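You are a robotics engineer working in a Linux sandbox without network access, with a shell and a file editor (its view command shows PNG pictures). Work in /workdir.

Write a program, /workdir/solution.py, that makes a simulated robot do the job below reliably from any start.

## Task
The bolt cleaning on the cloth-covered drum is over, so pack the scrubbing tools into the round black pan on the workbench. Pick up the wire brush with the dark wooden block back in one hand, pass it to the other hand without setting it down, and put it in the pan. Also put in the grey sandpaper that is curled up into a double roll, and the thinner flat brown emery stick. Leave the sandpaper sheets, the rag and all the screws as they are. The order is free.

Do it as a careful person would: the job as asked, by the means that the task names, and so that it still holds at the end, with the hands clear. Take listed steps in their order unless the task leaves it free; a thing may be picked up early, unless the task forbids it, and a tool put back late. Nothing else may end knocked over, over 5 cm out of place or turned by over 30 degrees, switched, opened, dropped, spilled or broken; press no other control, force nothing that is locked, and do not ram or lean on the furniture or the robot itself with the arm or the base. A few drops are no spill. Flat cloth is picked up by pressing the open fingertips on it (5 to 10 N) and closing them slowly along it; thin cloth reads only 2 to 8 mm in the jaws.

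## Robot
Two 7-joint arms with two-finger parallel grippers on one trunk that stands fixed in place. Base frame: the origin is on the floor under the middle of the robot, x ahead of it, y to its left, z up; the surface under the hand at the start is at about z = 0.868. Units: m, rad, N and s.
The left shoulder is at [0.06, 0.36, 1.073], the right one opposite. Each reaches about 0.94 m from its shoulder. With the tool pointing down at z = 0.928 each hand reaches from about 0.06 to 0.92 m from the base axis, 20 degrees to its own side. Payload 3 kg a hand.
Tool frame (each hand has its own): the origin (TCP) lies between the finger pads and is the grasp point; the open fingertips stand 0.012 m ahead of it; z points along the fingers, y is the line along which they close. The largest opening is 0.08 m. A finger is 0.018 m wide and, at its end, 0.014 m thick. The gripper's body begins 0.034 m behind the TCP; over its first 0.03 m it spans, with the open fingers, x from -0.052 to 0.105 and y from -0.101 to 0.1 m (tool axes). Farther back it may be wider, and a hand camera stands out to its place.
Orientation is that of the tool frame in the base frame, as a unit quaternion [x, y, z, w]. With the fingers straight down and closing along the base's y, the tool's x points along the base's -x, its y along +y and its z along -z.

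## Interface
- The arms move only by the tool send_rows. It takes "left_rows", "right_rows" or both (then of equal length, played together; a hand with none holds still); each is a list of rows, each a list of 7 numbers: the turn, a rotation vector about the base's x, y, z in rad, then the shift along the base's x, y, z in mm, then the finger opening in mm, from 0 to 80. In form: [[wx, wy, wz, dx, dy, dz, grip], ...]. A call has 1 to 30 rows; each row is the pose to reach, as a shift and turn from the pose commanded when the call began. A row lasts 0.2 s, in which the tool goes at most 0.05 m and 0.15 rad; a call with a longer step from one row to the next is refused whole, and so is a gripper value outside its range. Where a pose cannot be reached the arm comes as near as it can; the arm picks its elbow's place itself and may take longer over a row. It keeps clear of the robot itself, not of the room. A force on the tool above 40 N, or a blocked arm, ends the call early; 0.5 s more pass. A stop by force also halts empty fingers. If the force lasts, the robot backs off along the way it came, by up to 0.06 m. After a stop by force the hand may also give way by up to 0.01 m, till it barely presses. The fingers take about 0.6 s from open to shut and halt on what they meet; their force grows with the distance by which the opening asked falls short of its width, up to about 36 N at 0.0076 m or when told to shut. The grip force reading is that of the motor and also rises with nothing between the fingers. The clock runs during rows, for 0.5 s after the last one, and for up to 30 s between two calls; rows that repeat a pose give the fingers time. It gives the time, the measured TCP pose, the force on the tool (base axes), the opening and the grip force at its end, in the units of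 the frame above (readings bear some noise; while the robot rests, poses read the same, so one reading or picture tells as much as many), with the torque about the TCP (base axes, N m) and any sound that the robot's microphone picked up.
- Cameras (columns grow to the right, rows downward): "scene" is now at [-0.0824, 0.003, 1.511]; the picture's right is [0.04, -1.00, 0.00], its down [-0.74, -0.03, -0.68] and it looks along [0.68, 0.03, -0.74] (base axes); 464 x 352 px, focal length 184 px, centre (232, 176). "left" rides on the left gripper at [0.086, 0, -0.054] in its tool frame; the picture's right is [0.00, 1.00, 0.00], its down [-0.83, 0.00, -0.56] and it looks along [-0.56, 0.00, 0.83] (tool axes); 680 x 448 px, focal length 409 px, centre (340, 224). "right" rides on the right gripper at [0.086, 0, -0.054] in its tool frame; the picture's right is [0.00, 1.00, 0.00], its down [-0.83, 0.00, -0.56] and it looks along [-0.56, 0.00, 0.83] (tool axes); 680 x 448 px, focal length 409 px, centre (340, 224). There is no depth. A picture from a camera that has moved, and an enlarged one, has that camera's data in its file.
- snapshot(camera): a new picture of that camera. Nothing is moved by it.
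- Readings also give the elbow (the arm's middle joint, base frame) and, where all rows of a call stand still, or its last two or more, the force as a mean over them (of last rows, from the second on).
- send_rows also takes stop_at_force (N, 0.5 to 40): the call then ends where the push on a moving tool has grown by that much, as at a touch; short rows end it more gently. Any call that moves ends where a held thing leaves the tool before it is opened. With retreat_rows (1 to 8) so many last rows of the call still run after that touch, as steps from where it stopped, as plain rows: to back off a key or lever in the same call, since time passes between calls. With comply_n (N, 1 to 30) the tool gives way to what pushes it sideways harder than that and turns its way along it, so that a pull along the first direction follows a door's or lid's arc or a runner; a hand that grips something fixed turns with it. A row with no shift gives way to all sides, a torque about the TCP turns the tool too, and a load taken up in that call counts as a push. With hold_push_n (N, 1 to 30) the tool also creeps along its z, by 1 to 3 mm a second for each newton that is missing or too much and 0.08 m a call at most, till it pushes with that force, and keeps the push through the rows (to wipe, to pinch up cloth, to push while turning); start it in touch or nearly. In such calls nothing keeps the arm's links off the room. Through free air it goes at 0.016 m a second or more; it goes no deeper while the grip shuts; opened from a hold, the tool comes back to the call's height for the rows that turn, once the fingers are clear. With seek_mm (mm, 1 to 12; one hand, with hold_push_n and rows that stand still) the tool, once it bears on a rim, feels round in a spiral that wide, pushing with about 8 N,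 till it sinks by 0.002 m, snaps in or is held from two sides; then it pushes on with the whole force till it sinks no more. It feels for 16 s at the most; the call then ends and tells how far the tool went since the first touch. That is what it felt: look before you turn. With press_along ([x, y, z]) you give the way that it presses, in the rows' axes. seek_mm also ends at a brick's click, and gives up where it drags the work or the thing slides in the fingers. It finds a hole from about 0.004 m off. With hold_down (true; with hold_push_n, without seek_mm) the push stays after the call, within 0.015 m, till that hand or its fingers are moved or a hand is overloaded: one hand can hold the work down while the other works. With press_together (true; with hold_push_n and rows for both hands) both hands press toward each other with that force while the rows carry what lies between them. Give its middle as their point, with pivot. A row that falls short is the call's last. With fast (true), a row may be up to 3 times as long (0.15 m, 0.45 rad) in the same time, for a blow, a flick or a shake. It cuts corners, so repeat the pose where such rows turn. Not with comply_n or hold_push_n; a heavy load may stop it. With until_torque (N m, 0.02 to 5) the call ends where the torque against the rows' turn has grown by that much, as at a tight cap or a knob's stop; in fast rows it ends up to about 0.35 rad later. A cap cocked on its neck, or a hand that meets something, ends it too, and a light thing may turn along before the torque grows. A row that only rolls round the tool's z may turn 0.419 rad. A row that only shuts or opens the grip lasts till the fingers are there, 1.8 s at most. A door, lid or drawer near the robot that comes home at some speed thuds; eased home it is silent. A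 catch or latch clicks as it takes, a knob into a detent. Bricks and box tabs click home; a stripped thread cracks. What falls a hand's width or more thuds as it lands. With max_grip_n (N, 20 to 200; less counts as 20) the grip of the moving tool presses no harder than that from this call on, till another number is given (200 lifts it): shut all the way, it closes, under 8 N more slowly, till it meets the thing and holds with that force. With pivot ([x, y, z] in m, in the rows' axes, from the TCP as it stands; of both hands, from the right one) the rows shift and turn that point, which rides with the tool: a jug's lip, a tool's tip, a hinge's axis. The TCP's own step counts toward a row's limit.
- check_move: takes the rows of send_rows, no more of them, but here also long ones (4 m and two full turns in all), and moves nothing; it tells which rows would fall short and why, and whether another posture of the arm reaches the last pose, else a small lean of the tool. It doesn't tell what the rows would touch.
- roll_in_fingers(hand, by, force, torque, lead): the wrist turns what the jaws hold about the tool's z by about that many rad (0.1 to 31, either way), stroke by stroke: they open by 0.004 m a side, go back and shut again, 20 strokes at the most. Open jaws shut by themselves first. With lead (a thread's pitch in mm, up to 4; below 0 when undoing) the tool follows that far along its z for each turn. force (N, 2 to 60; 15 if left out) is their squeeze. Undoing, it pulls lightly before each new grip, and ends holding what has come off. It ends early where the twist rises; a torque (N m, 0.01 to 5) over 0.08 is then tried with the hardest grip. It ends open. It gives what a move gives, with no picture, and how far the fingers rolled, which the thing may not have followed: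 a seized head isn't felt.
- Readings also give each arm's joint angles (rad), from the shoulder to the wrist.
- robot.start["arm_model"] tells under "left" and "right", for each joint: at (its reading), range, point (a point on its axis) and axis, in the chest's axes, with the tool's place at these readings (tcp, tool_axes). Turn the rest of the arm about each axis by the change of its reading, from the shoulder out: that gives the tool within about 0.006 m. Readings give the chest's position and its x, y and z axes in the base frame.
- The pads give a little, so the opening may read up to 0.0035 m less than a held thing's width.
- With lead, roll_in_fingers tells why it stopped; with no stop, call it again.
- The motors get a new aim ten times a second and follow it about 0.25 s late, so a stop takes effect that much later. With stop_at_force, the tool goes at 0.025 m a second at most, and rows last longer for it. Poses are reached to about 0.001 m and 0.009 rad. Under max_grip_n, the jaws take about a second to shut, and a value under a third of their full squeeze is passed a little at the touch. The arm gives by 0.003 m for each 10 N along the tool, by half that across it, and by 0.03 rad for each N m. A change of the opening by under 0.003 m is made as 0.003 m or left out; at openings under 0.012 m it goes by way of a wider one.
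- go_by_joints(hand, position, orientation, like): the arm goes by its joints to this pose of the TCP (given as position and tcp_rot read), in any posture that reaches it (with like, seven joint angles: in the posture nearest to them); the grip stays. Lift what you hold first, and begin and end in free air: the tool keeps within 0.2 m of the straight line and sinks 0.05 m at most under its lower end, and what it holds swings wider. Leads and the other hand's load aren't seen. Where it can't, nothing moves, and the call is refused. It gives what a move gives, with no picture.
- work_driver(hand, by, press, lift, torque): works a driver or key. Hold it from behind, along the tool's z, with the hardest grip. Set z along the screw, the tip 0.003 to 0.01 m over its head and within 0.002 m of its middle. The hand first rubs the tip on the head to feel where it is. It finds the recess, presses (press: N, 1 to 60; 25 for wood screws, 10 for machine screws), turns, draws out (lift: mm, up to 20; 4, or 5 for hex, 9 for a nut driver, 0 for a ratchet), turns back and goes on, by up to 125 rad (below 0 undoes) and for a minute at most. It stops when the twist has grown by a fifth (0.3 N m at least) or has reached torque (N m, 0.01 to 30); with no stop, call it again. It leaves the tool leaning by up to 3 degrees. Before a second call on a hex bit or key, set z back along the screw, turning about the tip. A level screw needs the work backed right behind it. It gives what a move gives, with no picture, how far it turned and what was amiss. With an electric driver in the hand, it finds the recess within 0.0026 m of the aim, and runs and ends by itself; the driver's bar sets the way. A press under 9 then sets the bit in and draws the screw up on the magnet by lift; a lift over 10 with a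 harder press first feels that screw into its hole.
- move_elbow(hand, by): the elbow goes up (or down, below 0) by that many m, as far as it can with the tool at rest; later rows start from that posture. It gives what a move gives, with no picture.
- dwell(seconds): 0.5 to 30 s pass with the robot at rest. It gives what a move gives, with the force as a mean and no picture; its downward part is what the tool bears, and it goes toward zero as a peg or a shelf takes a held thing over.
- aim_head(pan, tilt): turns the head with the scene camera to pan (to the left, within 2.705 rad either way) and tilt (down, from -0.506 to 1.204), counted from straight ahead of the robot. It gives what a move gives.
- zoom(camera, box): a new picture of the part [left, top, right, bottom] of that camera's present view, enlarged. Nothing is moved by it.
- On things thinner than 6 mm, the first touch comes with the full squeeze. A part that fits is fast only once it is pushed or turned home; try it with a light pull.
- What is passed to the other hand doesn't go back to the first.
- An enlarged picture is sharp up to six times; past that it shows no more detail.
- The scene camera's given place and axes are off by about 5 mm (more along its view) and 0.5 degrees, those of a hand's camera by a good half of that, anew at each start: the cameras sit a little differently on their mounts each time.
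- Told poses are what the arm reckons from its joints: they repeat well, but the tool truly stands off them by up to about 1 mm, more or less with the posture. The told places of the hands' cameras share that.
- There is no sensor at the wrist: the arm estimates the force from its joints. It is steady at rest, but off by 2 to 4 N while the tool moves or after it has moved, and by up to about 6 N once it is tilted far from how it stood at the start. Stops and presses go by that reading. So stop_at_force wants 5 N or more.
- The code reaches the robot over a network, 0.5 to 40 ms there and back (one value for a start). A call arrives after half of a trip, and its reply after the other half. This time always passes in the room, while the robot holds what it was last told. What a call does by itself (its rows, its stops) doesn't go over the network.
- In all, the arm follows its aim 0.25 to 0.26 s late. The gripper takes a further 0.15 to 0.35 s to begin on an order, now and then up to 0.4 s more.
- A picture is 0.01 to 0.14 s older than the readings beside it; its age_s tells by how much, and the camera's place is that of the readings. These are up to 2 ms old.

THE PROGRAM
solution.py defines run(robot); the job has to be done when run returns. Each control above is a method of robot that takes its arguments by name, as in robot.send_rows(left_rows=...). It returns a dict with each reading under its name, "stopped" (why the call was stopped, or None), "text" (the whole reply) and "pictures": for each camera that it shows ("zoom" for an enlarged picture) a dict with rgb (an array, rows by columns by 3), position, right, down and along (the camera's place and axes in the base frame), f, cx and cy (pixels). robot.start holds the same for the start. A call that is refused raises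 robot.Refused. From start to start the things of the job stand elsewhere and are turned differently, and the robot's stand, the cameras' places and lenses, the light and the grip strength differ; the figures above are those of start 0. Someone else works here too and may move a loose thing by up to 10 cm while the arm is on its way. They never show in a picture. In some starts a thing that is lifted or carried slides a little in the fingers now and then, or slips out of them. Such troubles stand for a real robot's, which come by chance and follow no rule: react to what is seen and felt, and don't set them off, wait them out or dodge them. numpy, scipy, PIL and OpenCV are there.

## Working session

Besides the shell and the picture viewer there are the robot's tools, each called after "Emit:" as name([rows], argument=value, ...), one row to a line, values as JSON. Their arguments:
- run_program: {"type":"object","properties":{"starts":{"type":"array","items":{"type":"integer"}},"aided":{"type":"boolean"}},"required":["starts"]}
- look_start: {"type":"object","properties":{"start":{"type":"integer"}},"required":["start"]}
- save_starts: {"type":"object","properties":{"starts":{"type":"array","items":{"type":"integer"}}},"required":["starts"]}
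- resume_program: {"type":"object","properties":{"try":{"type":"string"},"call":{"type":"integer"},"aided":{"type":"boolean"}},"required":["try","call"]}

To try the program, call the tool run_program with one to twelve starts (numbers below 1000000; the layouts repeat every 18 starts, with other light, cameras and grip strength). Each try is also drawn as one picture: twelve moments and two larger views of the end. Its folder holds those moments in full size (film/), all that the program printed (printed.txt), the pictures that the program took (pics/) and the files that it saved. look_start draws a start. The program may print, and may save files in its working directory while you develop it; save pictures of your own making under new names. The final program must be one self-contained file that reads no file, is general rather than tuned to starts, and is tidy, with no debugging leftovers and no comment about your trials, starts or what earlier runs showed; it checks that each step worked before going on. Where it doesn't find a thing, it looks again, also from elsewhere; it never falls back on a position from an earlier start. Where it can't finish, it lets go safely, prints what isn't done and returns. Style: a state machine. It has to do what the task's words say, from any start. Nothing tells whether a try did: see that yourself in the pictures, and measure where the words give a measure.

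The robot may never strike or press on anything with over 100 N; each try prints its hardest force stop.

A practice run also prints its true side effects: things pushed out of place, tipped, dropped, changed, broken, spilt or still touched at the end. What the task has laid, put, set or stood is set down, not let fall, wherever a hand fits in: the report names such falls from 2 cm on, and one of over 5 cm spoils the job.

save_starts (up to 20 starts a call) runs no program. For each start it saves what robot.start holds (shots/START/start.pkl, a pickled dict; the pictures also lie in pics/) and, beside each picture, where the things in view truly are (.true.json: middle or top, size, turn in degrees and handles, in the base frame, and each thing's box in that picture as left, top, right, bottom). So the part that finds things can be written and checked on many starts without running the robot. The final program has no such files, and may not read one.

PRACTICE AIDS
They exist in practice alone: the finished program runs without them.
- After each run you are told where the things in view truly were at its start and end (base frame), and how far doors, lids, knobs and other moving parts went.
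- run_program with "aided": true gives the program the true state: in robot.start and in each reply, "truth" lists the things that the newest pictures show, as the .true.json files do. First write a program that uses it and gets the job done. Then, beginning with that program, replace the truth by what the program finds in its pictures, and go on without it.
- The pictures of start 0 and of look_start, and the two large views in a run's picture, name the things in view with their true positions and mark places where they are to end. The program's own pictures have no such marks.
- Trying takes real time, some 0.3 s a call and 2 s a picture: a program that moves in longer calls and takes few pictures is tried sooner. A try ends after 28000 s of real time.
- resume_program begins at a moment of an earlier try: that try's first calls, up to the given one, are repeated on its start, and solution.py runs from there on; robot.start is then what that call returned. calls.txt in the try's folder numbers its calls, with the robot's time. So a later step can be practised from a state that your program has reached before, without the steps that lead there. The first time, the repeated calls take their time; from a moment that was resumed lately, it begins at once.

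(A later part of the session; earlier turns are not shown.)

```bash
cd /workdir && cat dev/p5_job.py
```

```text
# ---------------------------------------------------------------- the job

TROUBLES_PER_THING = 8
TROUBLES_IN_ALL = 36
MAX_CORRECTIONS = 5
HOVER_HEIGHT = 0.06
ANYWHERE_NEAR = np.inf
CLOTH_FOLLOWS = 0.4
SEARCH_PLACES = lattice([0.35, 0.55, 0.75, 0.95], [-0.42, -0.12, 0.18], [0])[:, :2]
DRAWS_TOWARDS_ROBOT = {STICK: (0.025, 0.055, -0.03), ROLL: (0.0, 0.03, -0.03)}


class State(Enum):
    SURVEY = auto()
    CHOOSE = auto()
    APPROACH = auto()
    GRASP = auto()
    LIFT = auto()
    PASS = auto()
    CARRY = auto()
    SET_DOWN = auto()
    INSPECT = auto()
    RECOVER = auto()
    PUT_BACK = auto()
    FINISH = auto()
    END = auto()


def parking_pose(hand):
    return make_pose([0.58, 0.52 * SIDE[hand], BENCH_Z + 0.29], tool_rotation(0.0))


def tool_yaw(hand, pose):
    return swing_and_yaw(hand, pose)[1]


class Job:
    """The state machine. Each state's method returns the next state or raises Trouble."""

    def __init__(self, robot):
        self.robot = robot
        self.arms = Arms(robot)
        self.eyes = Eyes(robot, self.arms)
        self.scene = Scene()
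        self.view = None
        self.kind = None
        self.grasp = None
        self.origin = None
        self.placing = None
        self.receiver = None
        self.crossing = None
        self.last_places = {}
        self.failed_grasps = []
        self.unconfirmed = set()
        self.troubles = Counter()

    def run(self):
        state = State.SURVEY
        while state is not State.END and sum(self.troubles.values()) < TROUBLES_IN_ALL:
            state = self.step(state)
        self.report()

    def step(self, state):
        handlers = {
            State.SURVEY: self.survey, State.CHOOSE: self.choose, State.APPROACH: self.approach,
            State.GRASP: self.take, State.LIFT: self.lift, State.PASS: self.pass_over,
            State.CARRY: self.carry, State.SET_DOWN: self.set_down, State.INSPECT: self.inspect,
            State.RECOVER: self.recover, State.PUT_BACK: self.put_back, State.FINISH: self.finish,
        }
        try:
            return handlers[state]()
        except (Trouble, self.robot.Refused) as trouble:
            print(f"{state.name.lower()}: {trouble}")
            self.troubles[self.kind] += 1
            if state is State.GRASP or isinstance(trouble, OutOfReach) and self.grasp is not None:
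                self.failed_grasps.append(self.grasp)
            return State.RECOVER

    # ---- what the states share

    @property
    def hold(self):
        return next(iter(self.arms.holds.values()))

    def must_pass(self, kind):
        return kind is BRUSH and self.receiver is None

    def left_to_do(self):
        return [kind for kind in KINDS if not self.scene.in_pan(kind) or self.must_pass(kind)]

    def given_up(self, kind):
        return self.troubles[kind] >= TROUBLES_PER_THING

    def park(self, hand):
        if difference(self.arms.aim[hand], parking_pose(hand))[0] > 0.05:
            self.arms.move({hand: self.arms.route_over(hand, parking_pose(hand))}, tolerance=ANYWHERE_NEAR)
            self.arms.raise_elbow(hand)

    def go(self, hand, *poses, tolerance=0.008):
        """Move one hand over the things, the other one out of its way first."""
        self.park(OTHER[hand])
        self.arms.move({hand: self.arms.route_over(hand, *poses)}, tolerance=tolerance)

    def look(self, hand, picture=None):
        """Update the scene from the hand's camera; returns what was seen."""
        self.view = self.eyes.view(hand, picture)
        found = self.eyes.find(self.view, {kind: self.scene.spots.get(kind) for kind in (PAN, self.kind)})
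        self.scene.update(found)
        self.last_places.update({kind: spot.xy for kind, spot in found.items()})
        self.unconfirmed -= set(found)
        return set(found)

    def look_at(self, xy, distance, hand=None, yaw=None):
        """Look down on xy with the given hand, the one that holds something or else the nearer one."""
        nearer_first = sorted(HANDS, key=lambda side: np.linalg.norm(xy - SHOULDER[side][:2]))
        for hand in [hand] if hand else list(self.arms.holds) or nearer_first:
            wanted_yaw = tool_yaw(hand, self.arms.aim[hand]) if yaw is None else yaw
            pose = plan_view(hand, np.array([*xy, CLOTH_Z]), distance, wanted_yaw)
            if pose is not None:
                if hand not in self.arms.holds:
                    self.arms.opening[hand] = MAX_OPENING
                self.go(hand, pose, tolerance=ANYWHERE_NEAR)
                return self.look(hand)
        return set()

    def search(self, kind):
        """Look around, from its last place outward, until the thing is seen; tells whether it was."""
        middle = self.last_places.get(kind, SEARCH_PLACES.mean(axis=0))
        ring = middle + 0.13 * heading(np.radians([180, 0, -90, 90]))
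        farther = sorted(SEARCH_PLACES, key=lambda xy: np.linalg.norm(xy - middle))
        return any(kind in self.look_at(xy, 0.36) for xy in (middle, *ring, *farther))

    def locate(self, kind):
        """Tells whether the thing's place is known, after a search if need be."""
        if self.given_up(kind):
            return False
        if kind in self.scene.spots or self.search(kind):
            return True
        self.troubles[kind] += TROUBLES_PER_THING // 2
        return False

    def plan_for(self, kind, litter=None):
        hands = [self.receiver] if kind is BRUSH and self.receiver else HANDS
        return plan_grasp(self.scene.spots[kind], self.scene, hands, self.must_pass(kind), litter,
                          self.failed_grasps)

    def let_go(self, hold):
        """Open the fingers just clear of the thing and rise; returns where it should now lie."""
        pose = self.arms.pose(hold.hand) @ hold.pose
        self.arms.release(hold.hand, self.arms.gap(hold.hand) + 0.014)
        self.scene.update({hold.kind: Spot(hold.kind, pose[:2, 3], yaw_of(pose), bristles=hold.bristles)})
        self.last_places[hold.kind] = pose[:2, 3]
        self.unconfirmed.add(hold.kind)
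        self.arms.withdraw(hold.hand)

    # ---- the states

    def survey(self):
        """Find everything, and the place between drum and bench over which things are carried."""
        for hand in HANDS:
            self.look(hand, self.robot.start["pictures"][hand])
        for kind in (PAN, *KINDS):
            self.locate(kind)
        return State.CHOOSE

    def choose(self):
        if not self.locate(PAN):
            return State.FINISH
        if self.crossing is None and BRUSH in self.scene.spots:
            self.crossing = 0.65 * self.scene.spots[BRUSH].xy + 0.35 * self.scene.pan
        for kind in self.left_to_do():
            if self.locate(kind):
                self.kind, self.grasp = kind, self.plan_for(kind)
                if self.grasp is not None:
                    return State.APPROACH
        return State.FINISH

    def approach(self):
        """Come down to the thing in stages, until two looks in a row agree on its place."""
        kind, hand = self.kind, self.grasp.hold.hand
        seen = self.look_at(self.scene.spots[kind].xy, 0.26, hand, tool_yaw(hand, self.grasp.pose))
        for _ in range(MAX_CORRECTIONS):
            if kind not in seen:
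                del self.scene.spots[kind]
                raise Trouble(f"the {kind.name} is not where it was seen")
            before, self.grasp = self.scene.spots[kind], self.plan_for(kind, clutter(self.view))
            if self.grasp is None:
                raise Trouble(f"there is no room to grasp the {kind.name}")
            hand = self.grasp.hold.hand
            self.arms.opening[hand] = self.grasp.opening
            self.go(hand, raised(self.grasp.pose, HOVER_HEIGHT))
            seen = self.look(hand)
            now = self.scene.spots[kind]
            if kind in seen and now.is_near(before, 0.008, 0.1):
                now = replace(before, xy=now.xy, yaw=before.yaw + wrap(now.yaw - before.yaw, np.pi))
                self.grasp = replace(self.grasp, pose=now.pose @ np.linalg.inv(before.pose) @ self.grasp.pose)
                return State.GRASP
        raise Trouble(f"the {kind.name} does not stay in place")

    def take(self):
        kind, hand, pose = self.kind, self.grasp.hold.hand, self.grasp.pose
        if self.arms.feel(hand, raised(pose, 0.004), force=8, stride=SLOW):
            raise Trouble(f"the hand met something above the {kind.name}")
        self.arms.feel(hand, pose, force=10)
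        if not self.arms.shut(hand, kind):
            raise Trouble(f"the fingers missed the {kind.name}")
        self.arms.holds[hand] = self.grasp.hold
        self.origin = self.scene.spots.pop(kind)
        return State.LIFT

    def lift(self):
        """Raise the thing. Grit catches in the cloth, so a rod is drawn lengthwise until it comes up alone."""
        hold, pose, hover_view = self.hold, self.grasp.pose, self.view
        if hold.kind is not BRUSH:
            hover_view.hide(transform(self.origin.pose, held_solids(hold)[0]), margin=10)
            towards_robot = heading(self.origin.yaw) * -np.sign(heading(self.origin.yaw) @ self.origin.xy)
            for draw in DRAWS_TOWARDS_ROBOT[hold.kind]:
                drawn = make_pose([*(draw * towards_robot), 0.012]) @ pose
                low = at_height(self.arms.aim[hold.hand], min(self.arms.aim[hold.hand][2, 3], pose[2, 3] + 0.004))
                self.arms.move({hold.hand: [low, drawn]}, stride=SLOW)
                self.arms.move({hold.hand: [raised(drawn, 0.035)]}, stride=2 * SLOW)
                view = self.eyes.view(hold.hand)
                if ground_change(hover_view, view, self.origin.xy) < CLOTH_FOLLOWS:
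                    break
                print(f"lift: the cloth moved with the {hold.kind.name}")
            self.arms.holds[hold.hand] = self.eyes.measure_rod(hold, view)
        else:
            self.arms.move({hold.hand: [raised(pose, 0.03)]}, stride=2 * SLOW)
        self.arms.withdraw(hold.hand)
        return State.PASS if self.must_pass(hold.kind) else State.CARRY

    def pass_over(self):
        """Show the brush to the other hand, which then takes it from the opposite side."""
        given = self.hold
        giver, receiver = given.hand, OTHER[given.hand]
        taken = plan_receiving(given, self.scene, {})[0]
        wanted_xy = self.origin.xy if self.crossing is None else self.crossing
        meeting = taken and plan_meeting(given, taken, wanted_xy)
        if meeting is None:
            raise Trouble("the hands cannot meet")
        self.arms.opening[receiver] = MAX_OPENING
        self.arms.move({giver: [meeting.showing(given)], receiver: [meeting.watching(receiver)]}, tolerance=0.02)
        given = self.arms.holds[giver] = self.eyes.measure_brush(given)
        taken = plan_receiving(given, self.scene, {})[0] or taken
        pose = meeting.passing(taken)
        self.arms.move({giver: [meeting.passing(given)], receiver: [backed_off(pose, 0.10)]})
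        self.arms.move({receiver: [backed_off(pose, 0.05)]})
        if self.arms.feel(receiver, pose, force=8, stride=SLOW):
            raise Trouble("the receiving hand met something")
        if not self.arms.take_over(taken):
            raise Trouble("the receiving hand missed the brush")
        self.receiver = receiver
        self.arms.move({giver: [backed_off(self.arms.aim[giver], 0.07), meeting.watching(giver)]}, tolerance=0.03)
        self.arms.move({receiver: [meeting.showing(taken)]}, tolerance=0.02)
        self.arms.holds[receiver] = self.eyes.measure_brush(taken)
        return State.CARRY

    def carry(self):
        """Bring the thing over the pan, look at the pan again and choose a place in it."""
        hold = self.hold
        yaw = tool_yaw(hold.hand, plan_placing(hold, self.scene, quick=True).pose)
        self.cross_to_bench(hold.hand, yaw)
        if PAN not in self.look_at(self.scene.pan, 0.27, yaw=yaw) and not self.search(PAN):
            del self.scene.spots[PAN]
            return State.PUT_BACK
        self.placing = plan_placing(hold, self.scene)
        if not np.isfinite(self.placing.cost):
            self.troubles[hold.kind] += 2
            return State.PUT_BACK
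        return State.SET_DOWN

    def cross_to_bench(self, hand, yaw):
        """Leave the drum where it meets the bench, so that nothing is carried over the floor."""
        start = self.arms.aim[hand]
        if self.crossing is not None and start[0, 3] < self.crossing[0] - 0.08:
            rotation = tool_rotation((tool_yaw(hand, start) + yaw) / 2, self.hold.pitch)
            pose = make_pose([*self.crossing, start[2, 3]], rotation)
            if strain(hand, pose) < 1:
                self.go(hand, pose, tolerance=ANYWHERE_NEAR)

    def set_down(self):
        hold, pose = self.hold, self.placing.pose
        self.go(hold.hand, at_height(pose, TRAVEL_Z), tolerance=0.015)
        if pan_is_gone(self.eyes.view(hold.hand), self.scene.pan):
            raise Trouble("the pan is no longer under the hand")
        self.arms.move({hold.hand: [raised(pose, 0.07)]}, tolerance=0.015)
        if not self.arms.feel(hold.hand, raised(pose, 0.008), force=6, stride=SLOW):
            last_height = -self.placing.floor_gap - 0.002 if hold.kind is BRUSH else 0.001
            self.arms.feel(hold.hand, raised(pose, last_height))
        above = self.arms.pose(hold.hand)[2, 3] - pose[2, 3] + self.placing.floor_gap
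        if above > max(0.016, self.placing.floor_gap + 0.004):
            raise Trouble(f"the {hold.kind.name} was stopped {above:.3f} m above the pan's floor")
        self.let_go(hold)
        return State.INSPECT

    def inspect(self):
        """See that the thing lies in the pan, from the opposite side too if need be."""
        hand = min(HANDS, key=lambda side: np.linalg.norm(self.arms.aim[side][:2, 3] - self.scene.pan))
        yaw = tool_yaw(hand, self.arms.aim[hand])
        if not any(self.kind in self.look_at(self.scene.pan, distance, hand, yaw + turn)
                   for distance, turn in ((0.28, 0), (0.34, np.pi / 2))):
            self.search(self.kind)
        return State.CHOOSE

    def recover(self):
        """Free the hands from whatever they met and go on with what is still held."""
        for hand, hold in list(self.arms.holds.items()):
            if not self.arms.grips(hand, hold.kind):
                del self.arms.holds[hand]
                self.last_places[hold.kind] = self.arms.pose(hand)[:2, 3]
        for hand in HANDS:
            if hand not in self.arms.holds and self.arms.opening[hand] == 0:
                self.arms.set_opening(hand, release_opening(self.kind) + 0.01)
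        for hand in sorted(HANDS, key=lambda side: side in self.arms.holds):
            self.arms.withdraw(hand)
            self.arms.raise_elbow(hand)
        if not self.arms.holds:
            return State.CHOOSE
        if self.given_up(self.kind):
            return State.PUT_BACK
        return State.PASS if self.must_pass(self.kind) else State.CARRY

    def put_back(self):
        """Set the held thing down where it was taken from."""
        hold = self.hold
        turns = make_pose([0, 0, 0], turn_about("z", [0, np.pi]))
        poses = self.origin.pose @ turns @ np.linalg.inv(hold.pose)
        pose = poses[np.argmin(strain(hold.hand, poses))]
        self.go(hold.hand, at_height(pose, TRAVEL_Z), tolerance=ANYWHERE_NEAR)
        self.arms.feel(hold.hand, at_height(self.arms.aim[hold.hand], pose[2, 3]), force=8, stride=SLOW)
        self.let_go(hold)
        return State.CHOOSE

    def finish(self):
        for hand in HANDS:
            self.park(hand)
        return State.END

    def report(self):
        for kind in KINDS:
            if not self.scene.in_pan(kind):
                print(f"Not done: the {kind.name} is not in the pan.")
            elif kind in self.unconfirmed:
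                print(f"Not confirmed: the {kind.name} was set down in the pan but not seen there.")
            else:
                print(f"The {kind.name} is in the pan.")
        if self.receiver is None:
            print("Not done: the wire brush was not passed to the other hand.")


def run(robot):
    Job(robot).run()
```

```bash
cd /workdir && cat dev/p2_vision.py
```

```text
# ---------------------------------------------------------------- pictures

PAD_FACE_X = 0.0112
USUAL_PAD_LIGHT = 4.28
TONE_SOFTNESS = np.float32([0.12, 0.02, 0.02, 0.015])
OUTLINE_POINTS = 64


def mirrored(points):
    """Points of the finger at +y together with their twins on the other finger."""
    return np.vstack([points, points * [1, -1, 1]])


def offsets(steps, count):
    """A grid of three-part offsets, count steps either way."""
    return lattice(*(np.arange(-count, count + 1) * step if step else [0] for step in steps))


class View:
    """A picture and its camera. The channels of its tones are the logarithms of lightness,
    of red over green and of green over blue, and the roughness."""

    def __init__(self, picture):
        self.position = np.array(picture["position"], float)
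        self.axes = np.array([picture["right"], picture["down"], picture["along"]], float)
        self.focal, self.centre = picture["f"], np.array([picture["cx"], picture["cy"]]) - 0.5
        rgb = cv2.GaussianBlur(np.asarray(picture["rgb"], np.float32), (0, 0), 1.0)
        red, green, blue = cv2.split(np.log(rgb + 4))
        light = (red + green + blue) / 3
        detail = np.abs(light - cv2.medianBlur(light, 5)) + np.abs(light - cv2.GaussianBlur(light, (0, 0), 2.0))
        rough = cv2.medianBlur(np.minimum(detail * 1000, 255).astype(np.uint8), 13).astype(np.float32) / 1000
        self.tones = cv2.merge([light, red - green, green - blue, rough])
        self.visible = np.ones(light.shape, np.float32)
        self._likeness = {}

    def project(self, points):
        local = (points - self.position) @ self.axes.T
        return (self.centre + self.focal * local[..., :2] / np.maximum(local[..., 2:], 0.005)).astype(np.float32)

    def sample(self, image, points):
        """The image's values at a two-axis array of points; 0 outside the picture."""
        return cv2.remap(image, self.project(points), None, cv2.INTER_LINEAR)

    def hide(self, solid, margin=6):
        """Leave whatever is behind a convex solid out of account."""
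        hull = cv2.convexHull(self.project(solid)).round().astype(np.int32)
        cv2.fillConvexPoly(self.visible, hull, 0)
        cv2.polylines(self.visible, [hull], True, 0, 2 * margin)

    def likeness(self, colour):
        """For each pixel, how well it has the colour, from 0 to 1."""
        if colour not in self._likeness:
            low, high = np.float32(astuple(colour)).T
            off = (self.tones - np.clip(self.tones, low, high)) / TONE_SOFTNESS
            self._likeness[colour] = np.exp(-0.5 * np.minimum(np.einsum("ijk,ijk->ij", off, off), 40))
        return self._likeness[colour]

    def outline(self, solid):
        """Evenly spaced points on a convex solid's outline, and the way outward from each."""
        corners = solid[cv2.convexHull(self.project(solid), returnPoints=False)[:, 0]]
        sides = np.roll(corners, -1, axis=0) - corners
        outward = np.cross(sides, unit(corners + sides / 2 - self.position))
        ends = np.cumsum([0, *np.linalg.norm(outward, axis=-1)])
        place = np.interp((np.arange(OUTLINE_POINTS) + 0.5) / OUTLINE_POINTS * ends[-1], ends, range(len(ends)))
        side = place.astype(int)
        return corners[side] + (place - side)[:, None] * sides[side], unit(outward)[side]


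class HandCamera:
    """Corrects a hand camera's place and colours by the finger pads in its pictures."""

    def __init__(self, picture, tool, gap):
        view = View(picture)
        self.mount_error = self._find_mount_error(view, tool, gap)
        view.position += tool[:3, :3] @ self.mount_error
        self.cast = self._pad_tone(view, tool, gap)[1:3]

    @staticmethod
    def _find_mount_error(view, tool, gap):
        """The camera's shift, in tool axes, that puts the pads' outer edges where they are seen."""
        side = lattice([PAD_FACE_X], [gap / 2 + 0.0078], np.linspace(-0.0064, 0.0056, 8))
        slope = [PAD_FACE_X, gap / 2 + 0.0067, -0.0074] - np.linspace(0.0005, 0.004, 5)[:, None] * [0, 1, 1]
        edges = mirrored(np.vstack([side, slope]))
        to_white = mirrored(unit(np.repeat([[0, 1, 0], [0, 1, -1]], [len(side), len(slope)], axis=0)))
        error, light = np.zeros(3), view.tones[..., 0] - USUAL_PAD_LIGHT - 0.5
        for step in (0.0016, 0.0006, 0.0002):
            errors = error + offsets([step] * 3, 8)
            contrast = sum(np.sign(reach) * view.sample(light, transform(tool, edges + reach * to_white - errors[:, None]))
                           for reach in (step, -step, 0.0004, -0.0004))
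            error = errors[np.argmax(contrast.mean(axis=-1))]
        return error

    @staticmethod
    def _pad_tone(view, tool, gap):
        points = mirrored(lattice([PAD_FACE_X], gap / 2 + np.array([0.003, 0.005]), np.linspace(-0.005, 0.005, 6)))
        return np.median(view.sample(view.tones, transform(tool, points)[None])[0], axis=0)

    def view(self, picture, tool, gap):
        view = View(picture)
        view.position += tool[:3, :3] @ self.mount_error
        view.tones -= np.float32([(self._pad_tone(view, tool, gap)[0] + USUAL_PAD_LIGHT) / 2, *self.cast, 0])
        finger = np.vstack([lattice([-PAD_FACE_X, PAD_FACE_X], gap / 2 + np.array([-0.002, thickness]), [z])
                            for thickness, z in ((0.013, 0.008), (0.028, -0.03))])
        for side in (-1, 1):
            view.hide(transform(tool, finger * [1, side, 1]))
        return view


# ---------------------------------------------------------------- finding things

MAP_CELL = 0.004
MAP_REACH = 0.46
SURE_MATCH = 0.57
FAIR_MATCH = 0.45


@dataclass(frozen=True)
class Colour:
    """The range of a surface in each channel of a view's tones, relative to the finger pads."""
    light: tuple
    red: tuple
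    yellow: tuple
    rough: tuple = (0, 1)


GREY_GRIT = Colour((0.00, 0.90), (0.03, 0.19), (-0.09, -0.03))
BROWN_GRIT = Colour((-0.15, 0.50), (0.10, 0.25), (-0.055, -0.005))
BRUSH_BROWN = Colour((-1.60, 0.30), (0.08, 0.21), (0.04, 0.19))
DARK_WOOD = Colour((-1.30, 0.25), (0.075, 0.21), (0.04, 0.19), (0, 0.065))
WIRE = Colour((-1.60, 0.90), (0.06, 0.21), (0.03, 0.17), (0.075, 1))
PAN_BLACK = Colour((-1.50, 0.36), (-0.03, 0.02), (-0.075, -0.01))
CLOTH_BLUE = Colour((-0.90, 0.15), (-0.11, -0.05), (-0.20, -0.12))
CLOTH_GOLD = Colour((-0.30, 0.60), (0.05, 0.30), (0.12, 0.60))
BENCH_WOOD = Colour((-0.30, 0.80), (0.03, 0.08), (0.05, 0.10), (0, 0.04))
MEAN_REDNESS = {ROLL: (0.03, 0.12), STICK: (0.145, 0.25)}


def rod(length, width, height):
    """The corners of a bar with round sides."""
    y, z = heading(np.radians(np.arange(15, 360, 30))).T * height / 2
    section = np.column_stack([np.zeros(len(y)), y + np.sign(y) * (width - height) / 2, z])
    return np.vstack([section + [end * length / 2, 0, 0] for end in (-1, 1)])


BRUSH_BACK, BRUSH_FACE = -BRUSH.width / 2, BLOCK_THICKNESS - BRUSH.width / 2
BLOCK = np.vstack([lattice([-0.085, 0.085], [BRUSH_BACK + 0.003, BRUSH_FACE], [-0.0235, 0.0235]),
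                   lattice([-0.082, 0.082], [BRUSH_BACK], [-0.020, 0.020])])
BRISTLES = lattice(BRISTLE_SPAN, [BRUSH_FACE, BRUSH_FACE + 0.025], [-0.019, 0.019])
RIM = np.column_stack([PAN_RIM_RADIUS * heading(np.radians(np.arange(0, 360, 7.5))), np.zeros(48)]) * 0.985
PARTS = {ROLL: [(GREY_GRIT, rod(0.119, 0.026, 0.014))], STICK: [(BROWN_GRIT, rod(0.100, 0.017, 0.009))],
         BRUSH: [(DARK_WOOD, BLOCK), (WIRE, BRISTLES)], PAN: [(PAN_BLACK, RIM)]}
BRUSH_LIES = [(1, -0.07), (-1, np.pi + 0.07), (0, np.pi / 2), (0, -np.pi / 2)]


@dataclass(frozen=True, eq=False)
class Match:
    """How well a thing's outline fits a picture at a pose, and what share of it is in sight."""
    pose: np.ndarray
    score: float
    share: float


def slide_on_top(pose, x, y, turn):
    """The pose moved along and across its own x and turned, all on the level."""
    along = pose[:3, 0]
    shift = x[:, None] * along + y[:, None] * np.cross(UP, along)
    return make_pose(pose[:3, 3] + shift, turn_about("z", turn) @ pose[:3, :3])


def slide_in_fingers(pose, x, z, turn):
    """The pose moved and turned in its own x-z plane."""
    return pose @ make_pose(np.column_stack([x, np.zeros(len(x)), z]), turn_about("y", turn))


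def outline_scores(view, parts, pose, poses, band):
    """For poses near pose: how much more each part has its colour just inside its outline
    than just outside, summed over the share of the outline that is in sight; and that share."""
    eye_y = (view.position - pose[:3, 3]) @ pose[:3, 1]
    moves, covers, contrasts, sights = poses @ np.linalg.inv(pose), [], [], []
    for colour, solid in sorted(parts, key=lambda part: abs(part[1][:, 1].mean() - eye_y)):
        points, outward = view.outline(transform(pose, solid))
        free = np.ones(len(points), bool)
        for cover in covers:
            free &= ((points - band * outward - view.position) @ cover.T > 0).any(axis=-1)
        covers.append(outward)
        for reach in (band, band / 2.5) if free.any() else ():
            inner, outer = (transform(moves, points[free] + way * reach * outward[free]) for way in (-1, 1))
            likeness = view.likeness(colour)
            contrasts.append(view.sample(likeness, inner) - view.sample(likeness, outer))
            sights.append(view.sample(view.visible, inner) * view.sample(view.visible, outer))
    sight = np.hstack(sights)
    return (np.hstack(contrasts) * sight).mean(axis=-1), sight.mean(axis=-1)


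def fit(view, parts, pose, steps, slide=slide_on_top, bands=(0.007, 0.005, 0.004)):
    """The best match near pose, searched on ever finer grids."""
    for level, band in enumerate(bands):
        grid = offsets(np.array(steps) / 2.8 ** level, 3)
        poses = slide(pose, *grid.T)
        contrast, share = outline_scores(view, parts, pose, poses, band)
        best = np.argmax(contrast / (share + 0.1) - np.abs(grid) @ [0.3, 0.3, 0.01])
        pose = poses[best]
    return Match(pose, contrast[best] / max(share[best], 0.05), share[best])


def candidates(view, kind, count=3):
    """Rough level poses at which a map of the thing's colour looks most like it."""
    colour, solid = PARTS[kind][0]
    z = CLOTH_Z + kind.height - 0.004
    cells = np.arange(-MAP_REACH, MAP_REACH, MAP_CELL)
    points = lattice(view.position[0] + cells, view.position[1] + cells, [z]).reshape(len(cells), -1, 3)
    colour_map = view.sample(cv2.blur(view.likeness(colour) * view.visible, (3, 3)), points)
    cells = np.arange(-32, 33) * MAP_CELL
    around = lattice(cells, cells, [0]).reshape(len(cells), -1, 3)
    yaws, responses = [0.0] if kind is PAN else np.radians(np.arange(0, 180, 7.5)), []
    for yaw in yaws:
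        if kind is PAN:
            beyond = np.linalg.norm(around, axis=-1) - PAN_RIM_RADIUS
        else:
            beyond = (np.abs(around @ turn_about("z", yaw)) - np.ptp(solid, axis=0) / 2)[..., :2].max(axis=-1)
        spare = 0.012 if kind is BRUSH else 0.002
        inner, outer = (beyond < 0) & (beyond > -0.03), (beyond > spare) & (beyond < spare + 0.012)
        responses.append(cv2.filter2D(colour_map, -1, np.float32(inner / inner.sum() - outer / outer.sum())))
    best = np.max(responses, axis=0)
    peaks = np.argwhere((best == ndimage.maximum_filter(best, 15)) & (best > 0.25))
    peaks = sorted(map(tuple, peaks), key=lambda cell: -best[cell])[:count]
    return [make_pose(points[cell], turn_about("z", yaws[np.argmax([r[cell] for r in responses])])) for cell in peaks]


def yaw_of(pose):
    return np.arctan2(pose[1, 0], pose[0, 0])


def brush_matches(view, block):
    """The matches of the brush, in every way that it can lie, with its block near that pose."""
    for flip in (0, np.pi):
        for bristles, roll in BRUSH_LIES:
            rotation = turn_about("z", yaw_of(block) + flip) @ turn_about("x", roll)
            pose = make_pose(block[:3, 3] - rotation @ BLOCK.mean(axis=0) * [1, 1, 0], rotation)
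            yield fit(view, PARTS[BRUSH], pose, (0.008, 0.005, 0.04), bands=(0.008, 0.006)), bristles


def grit_likeness(view):
    return np.maximum(view.likeness(GREY_GRIT), view.likeness(BROWN_GRIT))


def has_own_redness(view, kind, pose):
    points = transform(pose, lattice(np.linspace(-0.45, 0.45, 24) * kind.length,
                                     np.array([-0.3, -0.2, 0.2, 0.3]) * kind.width, [0]))[None]
    weight = view.sample(view.visible * grit_likeness(view), points)
    redness = (view.sample(view.tones, points)[..., 1] * weight).sum() / max(weight.sum(), 1)
    return MEAN_REDNESS[kind][0] < redness < MEAN_REDNESS[kind][1]


def matches(view, kind, known=None):
    """The matches of a thing in a view, each with its spot; known is where it was seen before."""
    starts = candidates(view, kind)
    if known is not None:
        starts.append(known.pose @ make_pose(BLOCK.mean(axis=0) * known.bristles))
    for pose in starts:
        pose, bristles = at_height(pose, PAN_RIM_Z if kind is PAN else CLOTH_Z + kind.height / 2), 0
        if kind is BRUSH:
            match, bristles = max(brush_matches(view, pose), key=lambda pair: pair[0].score * pair[0].share ** 0.3)
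            match = fit(view, PARTS[kind], match.pose, (0.003, 0.001, 0.01), bands=(0.006, 0.005))
        elif kind is PAN:
            match = fit(view, PARTS[kind], pose, (0.005, 0.005, 0))
        else:
            match = fit(view, PARTS[kind], pose, (0.006, 0.003, 0.04), bands=(0.007, 0.006, 0.005))
            if not has_own_redness(view, kind, match.pose):
                continue
        yield match, Spot(kind, match.pose[:2, 3], yaw_of(match.pose), CLOTH_Z, bristles)


def confidence(match, spot, known):
    """Above 0 for a match that can be believed. Less will do where the thing was seen before."""
    if known is not None and spot.is_near(known, 0.015, 0.15) and match.share > 0.25:
        needed = FAIR_MATCH
    elif match.share > (0.3 if spot.kind is PAN else 0.85):
        needed = SURE_MATCH
    else:
        return -1
    if spot.kind is PAN:
        needed += 0.25 * (1 - match.share)
    elif spot.kind is BRUSH:
        needed += -0.05 if spot.bristles else 0.05
    return match.score * match.share ** 0.2 if match.score > needed else -1


def pan_is_gone(view, xy):
    """Tells whether a view shows enough of where the pan's rim should be to see that it is not there."""
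    match = fit(view, PARTS[PAN], make_pose([*xy, PAN_RIM_Z]), (0.002, 0.002, 0), bands=[0.007])
    return match.share > 0.06 and match.score < 0.4


def held_solids(hold):
    return [solid * [1, hold.bristles or 1, 1] for _, solid in PARTS[hold.kind]]


def clutter(view):
    """A function that tells how far sets of points lie on things other than the cloth or the bench."""
    grounds = (CLOTH_BLUE, CLOTH_GOLD, BENCH_WOOD)
    other = cv2.medianBlur(np.uint8(255 - 255 * np.max([view.likeness(colour) for colour in grounds], axis=0)), 9)
    other = cv2.dilate(other, np.ones((7, 7), np.uint8)) / np.float32(255) * view.visible
    return lambda points: view.sample(other, points).mean(axis=-1)


def ground_change(before, after, xy):
    """How much the pattern on the cloth around xy differs between two views, from 0 to about 1."""
    cells = np.arange(-0.12, 0.12, 0.0015)
    points = lattice(xy[0] + cells, xy[1] + cells, [CLOTH_Z]).reshape(len(cells), -1, 3)
    sight = before.sample(before.visible, points) * after.sample(after.visible, points)
    a, b = (cv2.GaussianBlur(view.sample(view.likeness(CLOTH_GOLD), points) * sight, (0, 0), 1.5)
            for view in (before, after))
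    return np.abs(a - b).sum() / (a.sum() + b.sum() + 60)


class Eyes:
    """Finds the things with the hand cameras."""

    def __init__(self, robot, arms):
        self.robot, self.arms = robot, arms
        self.cameras = {hand: HandCamera(robot.start["pictures"][hand], arms.pose(hand), arms.gap(hand))
                        for hand in HANDS}

    def view(self, hand, picture=None):
        picture = picture or self.robot.snapshot(camera=hand)["pictures"][hand]
        tool, hold = self.arms.pose(hand), self.arms.holds.get(hand)
        view = self.cameras[hand].view(picture, tool, self.arms.gap(hand))
        if hold is not None:
            for solid in held_solids(hold):
                view.hide(transform(tool @ hold.pose, solid), margin=14)
        return view

    def find(self, view, known):
        """The spots of the things at rest in a view, by kind."""
        found, held = {}, [hold.kind for hold in self.arms.holds.values()]
        for kind in (PAN, *KINDS):
            best = 0
            for match, spot in matches(view, kind, known.get(kind)) if kind not in held else ():
                belief = confidence(match, spot, known.get(kind))
                if belief > best:
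                    best, found[kind] = belief, spot
        return found

    def measure_brush(self, hold):
        """The hold on the brush as the other hand's camera sees it."""
        view, tool = self.view(OTHER[hold.hand]), self.arms.pose(hold.hand)
        parts = [(BRUSH_BROWN, held_solids(hold)[0])]
        match = max((fit(view, parts, pose, (0.012, 0.006, 0.07), slide_in_fingers, (0.01, 0.006, 0.004))
                     for pose in slide_in_fingers(tool @ hold.pose, *offsets((0, 0, 0.4), 1).T)),
                    key=lambda match: match.score)
        return replace(hold, pose=np.linalg.inv(tool) @ match.pose) if match.score > FAIR_MATCH else hold

    def measure_rod(self, hold, view):
        """The hold on the roll or the stick, from where it is seen to end in its own hand's view."""
        kind, reaches = hold.kind, np.arange(-0.02, hold.kind.length, 0.001)
        points = lattice(hold.sign * reaches, np.array([-0.3, -0.2, 0.2, 0.3]) * kind.width, [0.3 * kind.height])
        points = transform(self.arms.pose(hold.hand) @ hold.pose, points).reshape(len(reaches), -1, 3)
        in_picture = view.sample(np.ones_like(view.visible), points).min(axis=-1)
        grit = view.sample(grit_likeness(view), points).mean(axis=-1)
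        end = np.argmax(np.cumsum((grit - 0.4) * in_picture))
        slide = reaches[end] - kind.length / 2
        if abs(slide) < 0.008 or grit[:end + 1].sum() < 10 or (slide < 0 and not in_picture[end:end + 4].all()):
            return hold
        return replace(hold, pose=hold.pose @ make_pose([hold.sign * slide, 0, 0]))
```

```bash
cd /workdir && ls runs/015_start203 && grep -n -A48 "STATE APPROACH emery" runs/015_start203/log.txt | cut -c1-220 | head -120
```

```text
calls.txt
film
film.png
log.txt
pics
printed.txt
solution.py
v01_SURVEY_l.pkl
v01_SURVEY_l.png
v02_SURVEY_r.pkl
v02_SURVEY_r.png
v03_APPROACH_l.pkl
v03_APPROACH_l.png
v04_APPROACH_l.pkl
v04_APPROACH_l.png
v05_LIFT_l.pkl
v05_LIFT_l.png
v06_CARRY_l.pkl
v06_CARRY_l.png
v07_SET_DOWN_l.pkl
v07_SET_DOWN_l.png
v08_INSPECT_l.pkl
v08_INSPECT_l.png
v09_APPROACH_l.pkl
v09_APPROACH_l.png
v10_APPROACH_l.pkl
v10_APPROACH_l.png
v11_LIFT_l.pkl
v11_LIFT_l.png
v12_CHOOSE_l.pkl
v12_CHOOSE_l.png
v13_APPROACH_r.pkl
v13_APPROACH_r.png
v14_APPROACH_r.pkl
v14_APPROACH_r.png
v15_PASS_l.pkl
v15_PASS_l.png
v16_PASS_r.pkl
v16_PASS_r.png
v17_CARRY_l.pkl
v17_CARRY_l.png
v18_SET_DOWN_l.pkl
v18_SET_DOWN_l.png
v19_INSPECT_l.pkl
v19_INSPECT_l.png
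77:STATE APPROACH emery stick
78-  #26 t47.5 l n16 [0.7162, 0.0254, 1.0386] q [0.1, 0.7, 0.4, 1.2, 0.3, 1.3, 1.5] F [0.0, 0.4, 1.0] gap 0.0794 0.1 
79-  #27 PIC v09_APPROACH_l
80-      match emery stick [ 0.695 -0.022] b 0 0.97 1.00 -> 0.97
81-      match emery stick [ 0.695 -0.022] b 0 0.97 1.00 -> 0.97
82-      match wire brush [ 0.725 -0.128] b -1 0.86 0.56 -> -1.00
83-    SEE emery stick [ 0.6947 -0.0223] yaw 5 b 0 
84-  #28 t55.0 l n30 [0.6987, -0.0141, 0.9924] q [-0.1, 0.8, 0.8, 1.3, -0.5, 1.2, -1.6] F [-0.7, 2.4, 1.2] gap 0.0347 0.0 
85-  #29 t57.0 l n7 [0.6947, -0.0219, 0.9444] q [-0.1, 0.9, 0.9, 1.3, -0.7, 1.2, -2.2] F [-0.4, 0.8, 1.3] gap 0.0347 0.1 
86-  #30 PIC v10_APPROACH_l
87-      match emery stick [ 0.697 -0.022] b 0 1.00 1.00 -> 1.00
88-      match emery stick [ 0.698 -0.022] b 0 1.00 1.00 -> 1.00
89-      match wire brush [ 0.732 -0.126] b -1 0.89 0.38 -> -1.00
90-    SEE emery stick [ 0.6972 -0.0223] yaw 6 b 0 
91-STATE GRASP emery stick
92-   grasp left [ 0.6971 -0.0215  0.8848] along 0 pitch -0 sign 1 open 33 cost 2.6
93-  #31 t60.4 l n12 [0.6971, -0.0217, 0.8889] q [-0.0, 1.0, 0.8, 1.3, -0.7, 1.1, -2.2] F [0.6, 0.7, -0.3] gap 0.0347 0.0 
94-  #32 t62.1 l n3 [0.6971, -0.0216, 0.8853] q [-0.0, 1.0, 0.8, 1.3, -0.7, 1.1, -2.2] F [1.6, 0.3, -0.2] gap 0.0319 0.1 
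95-  #33 t63.8 l n1 [0.6972, -0.0215, 0.8854] q [-0.0, 1.0, 0.8, 1.3, -0.7, 1.1, -2.2] F [1.6, 0.2, -0.2] gap 0.0158 18.0 
96-  #34 t64.7 l n2 [0.6972, -0.0215, 0.8854] q [-0.0, 1.0, 0.8, 1.3, -0.7, 1.1, -2.2] F [1.7, 0.2, -0.2] gap 0.0158 17.9 
97-STATE LIFT emery stick
98-  #35 t66.6 l n7 [0.6721, -0.0234, 0.8967] q [-0.1, 0.9, 0.8, 1.5, -0.7, 1.0, -2.1] F [1.4, -0.4, 0.2] gap 0.0158 18.1 
99-  #36 t68.0 l n4 [0.6715, -0.0239, 0.932] q [-0.1, 0.9, 0.9, 1.5, -0.7, 1.1, -2.1] F [-0.8, 1.1, -0.6] gap 0.0158 17.8 
100-  #37 PIC v11_LIFT_l
101-    GROUND 0.14
102-    MEASURE emery stick same [0. 0. 0.] 0
103-  #38 t69.2 l n3 [0.6721, -0.0236, 0.9826] q [-0.1, 0.8, 0.9, 1.4, -0.6, 1.2, -2.2] F [0.2, -0.5, -2.3] gap 0.0158 17.8 
104-STATE CARRY emery stick
105-  #39 t73.0 l n25 [0.6908, 0.124, 1.0306] q [-0.1, 0.7, 0.6, 1.3, -0.3, 1.6, -0.7] F [-2.1, -0.8, 0.5] gap 0.0062 0.1 STOP stopped in row 17 (left hand): the held thing left the tool; the commanded pose is now the me
106-PRINT carry: the emery stick left the left hand
107-STATE RECOVER emery stick
108-  #40 t74.1 l n1 [0.6908, 0.124, 1.0306] q [-0.1, 0.7, 0.6, 1.3, -0.3, 1.6, -0.7] F [-1.6, -0.1, 0.4] gap 0.0372 0.1 
109-  #41 move_elbow {'hand': 'left', 'by': 0.3} [-0.1  0.7  0.6  1.3 -0.3  1.6 -0.7] -> [ 0.   0.7  0.5  1.3 -0.2  1.5 -0.8] None
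110-STATE CHOOSE emery stick
111-  #42 t76.9 l n6 [0.6916, 0.1113, 1.1432] q [0.2, 0.6, 0.4, 1.1, -0.6, 1.8, -0.9] F [0.5, 2.6, -0.2] gap 0.08 0.0 
112-  #43 PIC v12_CHOOSE_l
113-      match black pan [0.68  0.209] b 0 0.97 0.66 -> 0.89
114-      match black pan [0.68  0.209] b 0 0.97 0.66 -> 0.89
115-      match sandpaper roll [0.695 0.251] b 0 0.74 0.83 -> -1.00
116-      match emery stick [0.645 0.193] b 0 0.96 1.00 -> 0.96
117-      match wire brush [ 0.73  -0.124] b -1 0.80 0.36 -> -1.00
118-    SEE black pan [0.68   0.2089] yaw 0 b 0 
119-    SEE emery stick [0.6449 0.1929] yaw 131 b 0 
120-STATE APPROACH wire brush
121-  #44 t81.6 l n15 [0.5797, 0.5199, 1.1581] q [-0.4, -0.1, 0.1, 1.9, 0.0, 1.3, -0.3] F [-1.1, -0.8, -0.5] gap 0.08 0.1 
122-  #45 t88.1 r n30 [0.6801, -0.1378, 1.0401] q [0.3, 0.2, 0.0, 2.1, -0.2, 0.3, -2.8] F [-1.6, 2.7, 1.7] gap 0.08 0.0 
123-  #46 PIC v13_APPROACH_r
124-      match wire brush [ 0.729 -0.129] b -1 0.80 1.00 -> 0.80
125-      match wire brush [ 0.73  -0.129] b -1 0.80 1.00 -> 0.80
```

```bash
cd /workdir && ls runs/015_start208 | grep png | tr '\n' ' ' && awk '/STATE APPROACH emery/{f=1} /STATE APPROACH wire/{f=0} f' runs/015_start208/log.txt | grep -v match | cut -c1-260
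```

```text
film.png v01_SURVEY_l.png v02_SURVEY_r.png v03_SURVEY_r.png v04_SURVEY_r.png v05_SURVEY_r.png v06_SURVEY_r.png v07_SURVEY_l.png v08_SURVEY_r.png v09_SURVEY_r.png v10_SURVEY_r.png v11_SURVEY_r.png v12_APPROACH_l.png v13_APPROACH_l.png v14_LIFT_l.png v15_CARRY_l.png v16_SET_DOWN_l.png v17_INSPECT_l.png v18_APPROACH_l.png v19_APPROACH_l.png v20_LIFT_l.png v21_CHOOSE_l.png v22_APPROACH_l.png v23_APPROACH_l.png v24_LIFT_l.png v25_LIFT_l.png v26_LIFT_l.png v27_CARRY_l.png v28_SET_DOWN_l.png v29_INSPECT_l.png v30_APPROACH_r.png v31_APPROACH_r.png v32_PASS_l.png v33_PASS_r.png v34_CARRY_l.png v35_SET_DOWN_l.png v36_INSPECT_l.png STATE APPROACH emery stick
  #46 t81.2 l n15 [0.7061, -0.05, 1.0391] q [0.3, 0.9, 0.2, 0.9, 0.4, 1.4, 1.4] F [0.4, 0.1, -3.2] gap 0.08 0.1 
  #47 PIC v18_APPROACH_l
    SEE emery stick [ 0.6794 -0.0934] yaw -1 b 0 
  #48 t88.4 l n30 [0.684, -0.0858, 0.9926] q [0.2, 0.9, 0.6, 1.1, -0.3, 1.2, -1.7] F [0.0, -1.3, 0.3] gap 0.0325 0.1 
  #49 t90.5 l n7 [0.6795, -0.0924, 0.9452] q [0.2, 0.9, 0.7, 1.2, -0.5, 1.2, -2.3] F [0.2, -0.9, -1.4] gap 0.0325 0.2 
  #50 PIC v19_APPROACH_l
    SEE emery stick [ 0.6772 -0.0943] yaw -2 b 0 
STATE GRASP emery stick
   grasp left [ 0.6772 -0.0935  0.8848] along 0 pitch -0 sign 1 open 33 cost 2.7
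  #51 t93.9 l n12 [0.6772, -0.0938, 0.8886] q [0.2, 1.0, 0.6, 1.2, -0.5, 1.1, -2.3] F [1.0, -1.4, -0.8] gap 0.0325 0.0 
  #52 t94.8 l n2 [0.6772, -0.0938, 0.8848] q [0.2, 1.0, 0.6, 1.2, -0.5, 1.1, -2.3] F [-0.2, -2.2, -0.9] gap 0.0325 0.1 
  #53 t96.3 l n1 [0.6771, -0.0938, 0.8847] q [0.2, 1.0, 0.6, 1.2, -0.5, 1.1, -2.3] F [-0.2, -2.1, -0.9] gap 0.0158 16.6 
  #54 t97.3 l n2 [0.6771, -0.0938, 0.8847] q [0.2, 1.0, 0.6, 1.2, -0.5, 1.1, -2.3] F [-0.2, -2.1, -0.9] gap 0.0158 16.7 
STATE LIFT emery stick
  #55 t99.2 l n7 [0.6527, -0.0926, 0.8967] q [0.2, 0.9, 0.6, 1.3, -0.5, 1.0, -2.3] F [1.9, -1.9, -1.9] gap 0.0158 16.6 
  #56 t100.5 l n4 [0.6521, -0.0928, 0.9321] q [0.2, 0.9, 0.7, 1.3, -0.5, 1.1, -2.3] F [0.1, -1.0, -3.9] gap 0.0158 16.3 
  #57 PIC v20_LIFT_l
    GROUND 0.12
    MEASURE emery stick same [0. 0. 0.] 0
  #58 t101.7 l n3 [0.652, -0.0931, 0.9826] q [0.2, 0.8, 0.7, 1.3, -0.5, 1.2, -2.3] F [0.5, -0.8, -1.4] gap 0.0158 16.6 
STATE CARRY emery stick
  #59 t105.4 l n24 [0.6885, 0.0525, 1.0281] q [0.2, 0.7, 0.4, 1.3, -0.2, 1.4, -0.9] F [0.4, -1.6, -1.1] gap 0.0 17.8 STOP stopped in row 16 (left hand): the held thing left the tool; the commanded pose is now the measured one
PRINT carry: the emery stick left the left hand
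STATE RECOVER emery stick
  #60 t106.7 l n1 [0.6885, 0.0525, 1.0282] q [0.2, 0.7, 0.4, 1.3, -0.2, 1.4, -0.9] F [-0.6, -1.6, -1.7] gap 0.037 0.0 
STATE CHOOSE emery stick
  #61 t109.2 l n9 [0.6699, 0.0051, 1.1391] q [0.5, 0.7, 0.4, 1.0, -0.7, 1.7, -1.2] F [0.6, -0.3, 0.4] gap 0.08 0.0 
  #62 PIC v21_CHOOSE_l
    SEE emery stick [0.6059 0.0393] yaw 126 b 0 
    SEE sandpaper roll [0.7262 0.1818] yaw 159 b 0 
    SEE black pan [0.711  0.1367] yaw 0 b 0 
STATE APPROACH emery stick
  #63 t111.5 l n4 [0.6021, -0.0107, 1.0388] q [0.5, 0.6, 0.4, 1.3, -0.6, 1.6, -0.8] F [1.1, 0.1, 0.2] gap 0.08 0.2 
  #64 PIC v22_APPROACH_l
    SEE emery stick [0.6063 0.0406] yaw 127 b 0 
    SEE black pan [0.7103 0.1369] yaw 0 b 0 
  #65 t113.4 l n4 [0.6248, 0.0166, 0.9461] q [0.3, 0.6, 0.4, 1.6, -0.5, 1.2, -0.8] F [0.8, -1.8, -0.5] gap 0.0529 0.0 
  #66 PIC v23_APPROACH_l
    SEE emery stick [0.6051 0.0405] yaw 126 b 0 
STATE GRASP emery stick
   grasp left [0.6228 0.0163 0.8856] along -30 pitch 15 sign 1 open 53 cost 18.5
  #67 t116.7 l n12 [0.6228, 0.0166, 0.8888] q [0.3, 0.7, 0.4, 1.6, -0.5, 1.1, -0.8] F [0.5, -1.5, -0.3] gap 0.0529 0.0 
  #68 t117.6 l n2 [0.6229, 0.0167, 0.8856] q [0.3, 0.7, 0.4, 1.6, -0.5, 1.1, -0.8] F [1.1, -1.6, -0.1] gap 0.0529 0.0 
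  #69 t119.5 l n1 [0.6229, 0.0167, 0.8857] q [0.3, 0.7, 0.4, 1.6, -0.5, 1.1, -0.8] F [1.0, -2.0, -0.2] gap 0.0158 17.5 
  #70 t120.4 l n2 [0.6229, 0.0167, 0.8857] q [0.3, 0.7, 0.4, 1.6, -0.5, 1.1, -0.8] F [1.0, -2.0, -0.2] gap 0.0158 17.1 
STATE LIFT emery stick
  #71 t122.3 l n7 [0.6085, 0.0365, 0.8971] q [0.3, 0.6, 0.4, 1.7, -0.5, 1.1, -0.8] F [1.1, -1.5, -0.6] gap 0.0158 16.9 
  #72 t123.7 l n4 [0.6073, 0.0358, 0.9326] q [0.3, 0.5, 0.4, 1.7, -0.5, 1.1, -0.8] F [0.1, -0.6, -1.3] gap 0.0158 17.1 
  #73 PIC v24_LIFT_l
    GROUND 0.49
PRINT lift: the cloth moved with the emery stick
  #74 t127.5 l n16 [0.5908, 0.0603, 0.8979] q [0.2, 0.5, 0.4, 1.9, -0.5, 1.0, -0.8] F [0.9, -2.3, -1.2] gap 0.0158 17.5 
  #75 t128.8 l n4 [0.59, 0.0607, 0.9325] q [0.2, 0.4, 0.4, 1.9, -0.4, 1.1, -0.8] F [0.2, -2.3, -0.6] gap 0.0158 17.3 
  #76 PIC v25_LIFT_l
    GROUND 0.68
PRINT lift: the cloth moved with the emery stick
  #77 t134.8 l n27 [0.6402, -0.0081, 0.897] q [0.4, 0.7, 0.3, 1.5, -0.5, 1.2, -0.8] F [0.9, -0.5, -1.4] gap 0.0158 17.0 
  #78 t136.1 l n4 [0.6404, -0.0076, 0.933] q [0.4, 0.7, 0.4, 1.5, -0.5, 1.2, -0.8] F [1.1, -0.9, -2.0] gap 0.0158 16.8 
  #79 PIC v26_LIFT_l
    GROUND 0.60
PRINT lift: the cloth moved with the emery stick
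    MEASURE emery stick same [ 0. -0.  0.] -0
  #80 t137.3 l n3 [0.6402, -0.0076, 0.9828] q [0.3, 0.6, 0.4, 1.4, -0.4, 1.3, -0.8] F [-0.2, -1.4, -2.1] gap 0.0158 16.3 
STATE CARRY emery stick
  #81 t140.5 l n13 [0.7092, 0.1375, 1.0567] q [0.2, 0.7, 0.2, 1.1, -0.1, 1.6, 0.0] F [-0.1, -3.1, -3.0] gap 0.0158 17.5 
  #82 PIC v27_CARRY_l
    SEE sandpaper roll [0.7422 0.1884] yaw 168 b 0 
    SEE black pan [0.7337 0.145 ] yaw 0 b 0 
STATE SET_DOWN emery stick
   placing [0.6959 0.1037 0.8992] roll 11 gap 0 cost 2.6
  #83 t146.8 l n27 [0.696, 0.1035, 0.9823] q [-0.3, 0.6, 0.8, 1.8, -0.3, 0.8, -2.8] F [-0.5, -0.6, 0.1] gap 0.0158 16.3 
  #84 PIC v28_SET_DOWN_l
    PANCHECK 1.00 0.17 [ 4. -2.]
  #85 t147.6 l n1 [0.6965, 0.1038, 0.9697] q [-0.3, 0.6, 0.8, 1.8, -0.3, 0.8, -2.8] F [-0.1, -1.9, -0.2] gap 0.0158 16.9 
  #86 t150.7 l n13 [0.6961, 0.1036, 0.9072] q [-0.3, 0.7, 0.7, 1.8, -0.4, 0.7, -2.8] F [0.2, -1.3, -0.6] gap 0.0158 17.0 
  #87 t152.0 l n4 [0.6958, 0.1038, 0.9001] q [-0.3, 0.7, 0.7, 1.8, -0.4, 0.7, -2.8] F [-1.0, -1.8, -0.1] gap 0.0158 17.0 
  #88 t153.1 l n1 [0.6958, 0.1038, 0.9] q [-0.3, 0.7, 0.7, 1.8, -0.4, 0.7, -2.8] F [-1.0, -1.8, -0.1] gap 0.0297 0.0 
  #89 t154.4 l n4 [0.6955, 0.1043, 0.9829] q [-0.3, 0.6, 0.8, 1.8, -0.3, 0.8, -2.8] F [-0.5, -1.4, -2.1] gap 0.0297 0.0 
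STATE INSPECT emery stick
  #90 t155.8 l n4 [0.6843, 0.1559, 1.0589] q [-0.4, 0.2, 0.8, 2.1, -0.4, 0.4, -2.7] F [0.1, -2.0, -2.3] gap 0.08 0.1 
  #91 PIC v29_INSPECT_l
    SEE emery stick [0.7241 0.092 ] yaw 164 b 0 
    SEE sandpaper roll [0.7414 0.1887] yaw 169 b 0 
    SEE black pan [0.7337 0.1449] yaw 0 b 0 
STATE CHOOSE emery stick
```

```bash
cd /workdir && grep -l "left the tool" runs/*/log.txt; grep -H "left the tool" runs/*/log.txt | cut -c1-260; grep -H "left the" runs/*/printed.txt | cut -c1-200
```

```text
runs/010_start6/log.txt
runs/015_start203/log.txt
runs/015_start208/log.txt
runs/010_start6/log.txt:stopped in row 3 (left hand): the held thing left the tool; the commanded pose is now the measured one
runs/015_start203/log.txt:  #39 t73.0 l n25 [0.6908, 0.124, 1.0306] q [-0.1, 0.7, 0.6, 1.3, -0.3, 1.6, -0.7] F [-2.1, -0.8, 0.5] gap 0.0062 0.1 STOP stopped in row 17 (left hand): the held thing left the tool; the commanded pose is now the measured one
runs/015_start208/log.txt:  #59 t105.4 l n24 [0.6885, 0.0525, 1.0281] q [0.2, 0.7, 0.4, 1.3, -0.2, 1.4, -0.9] F [0.4, -1.6, -1.1] gap 0.0 17.8 STOP stopped in row 16 (left hand): the held thing left the tool; the commanded pose is now the measured one
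runs/015_start203/printed.txt:carry: the emery stick left the left hand
runs/015_start208/printed.txt:carry: the emery stick left the left hand
```

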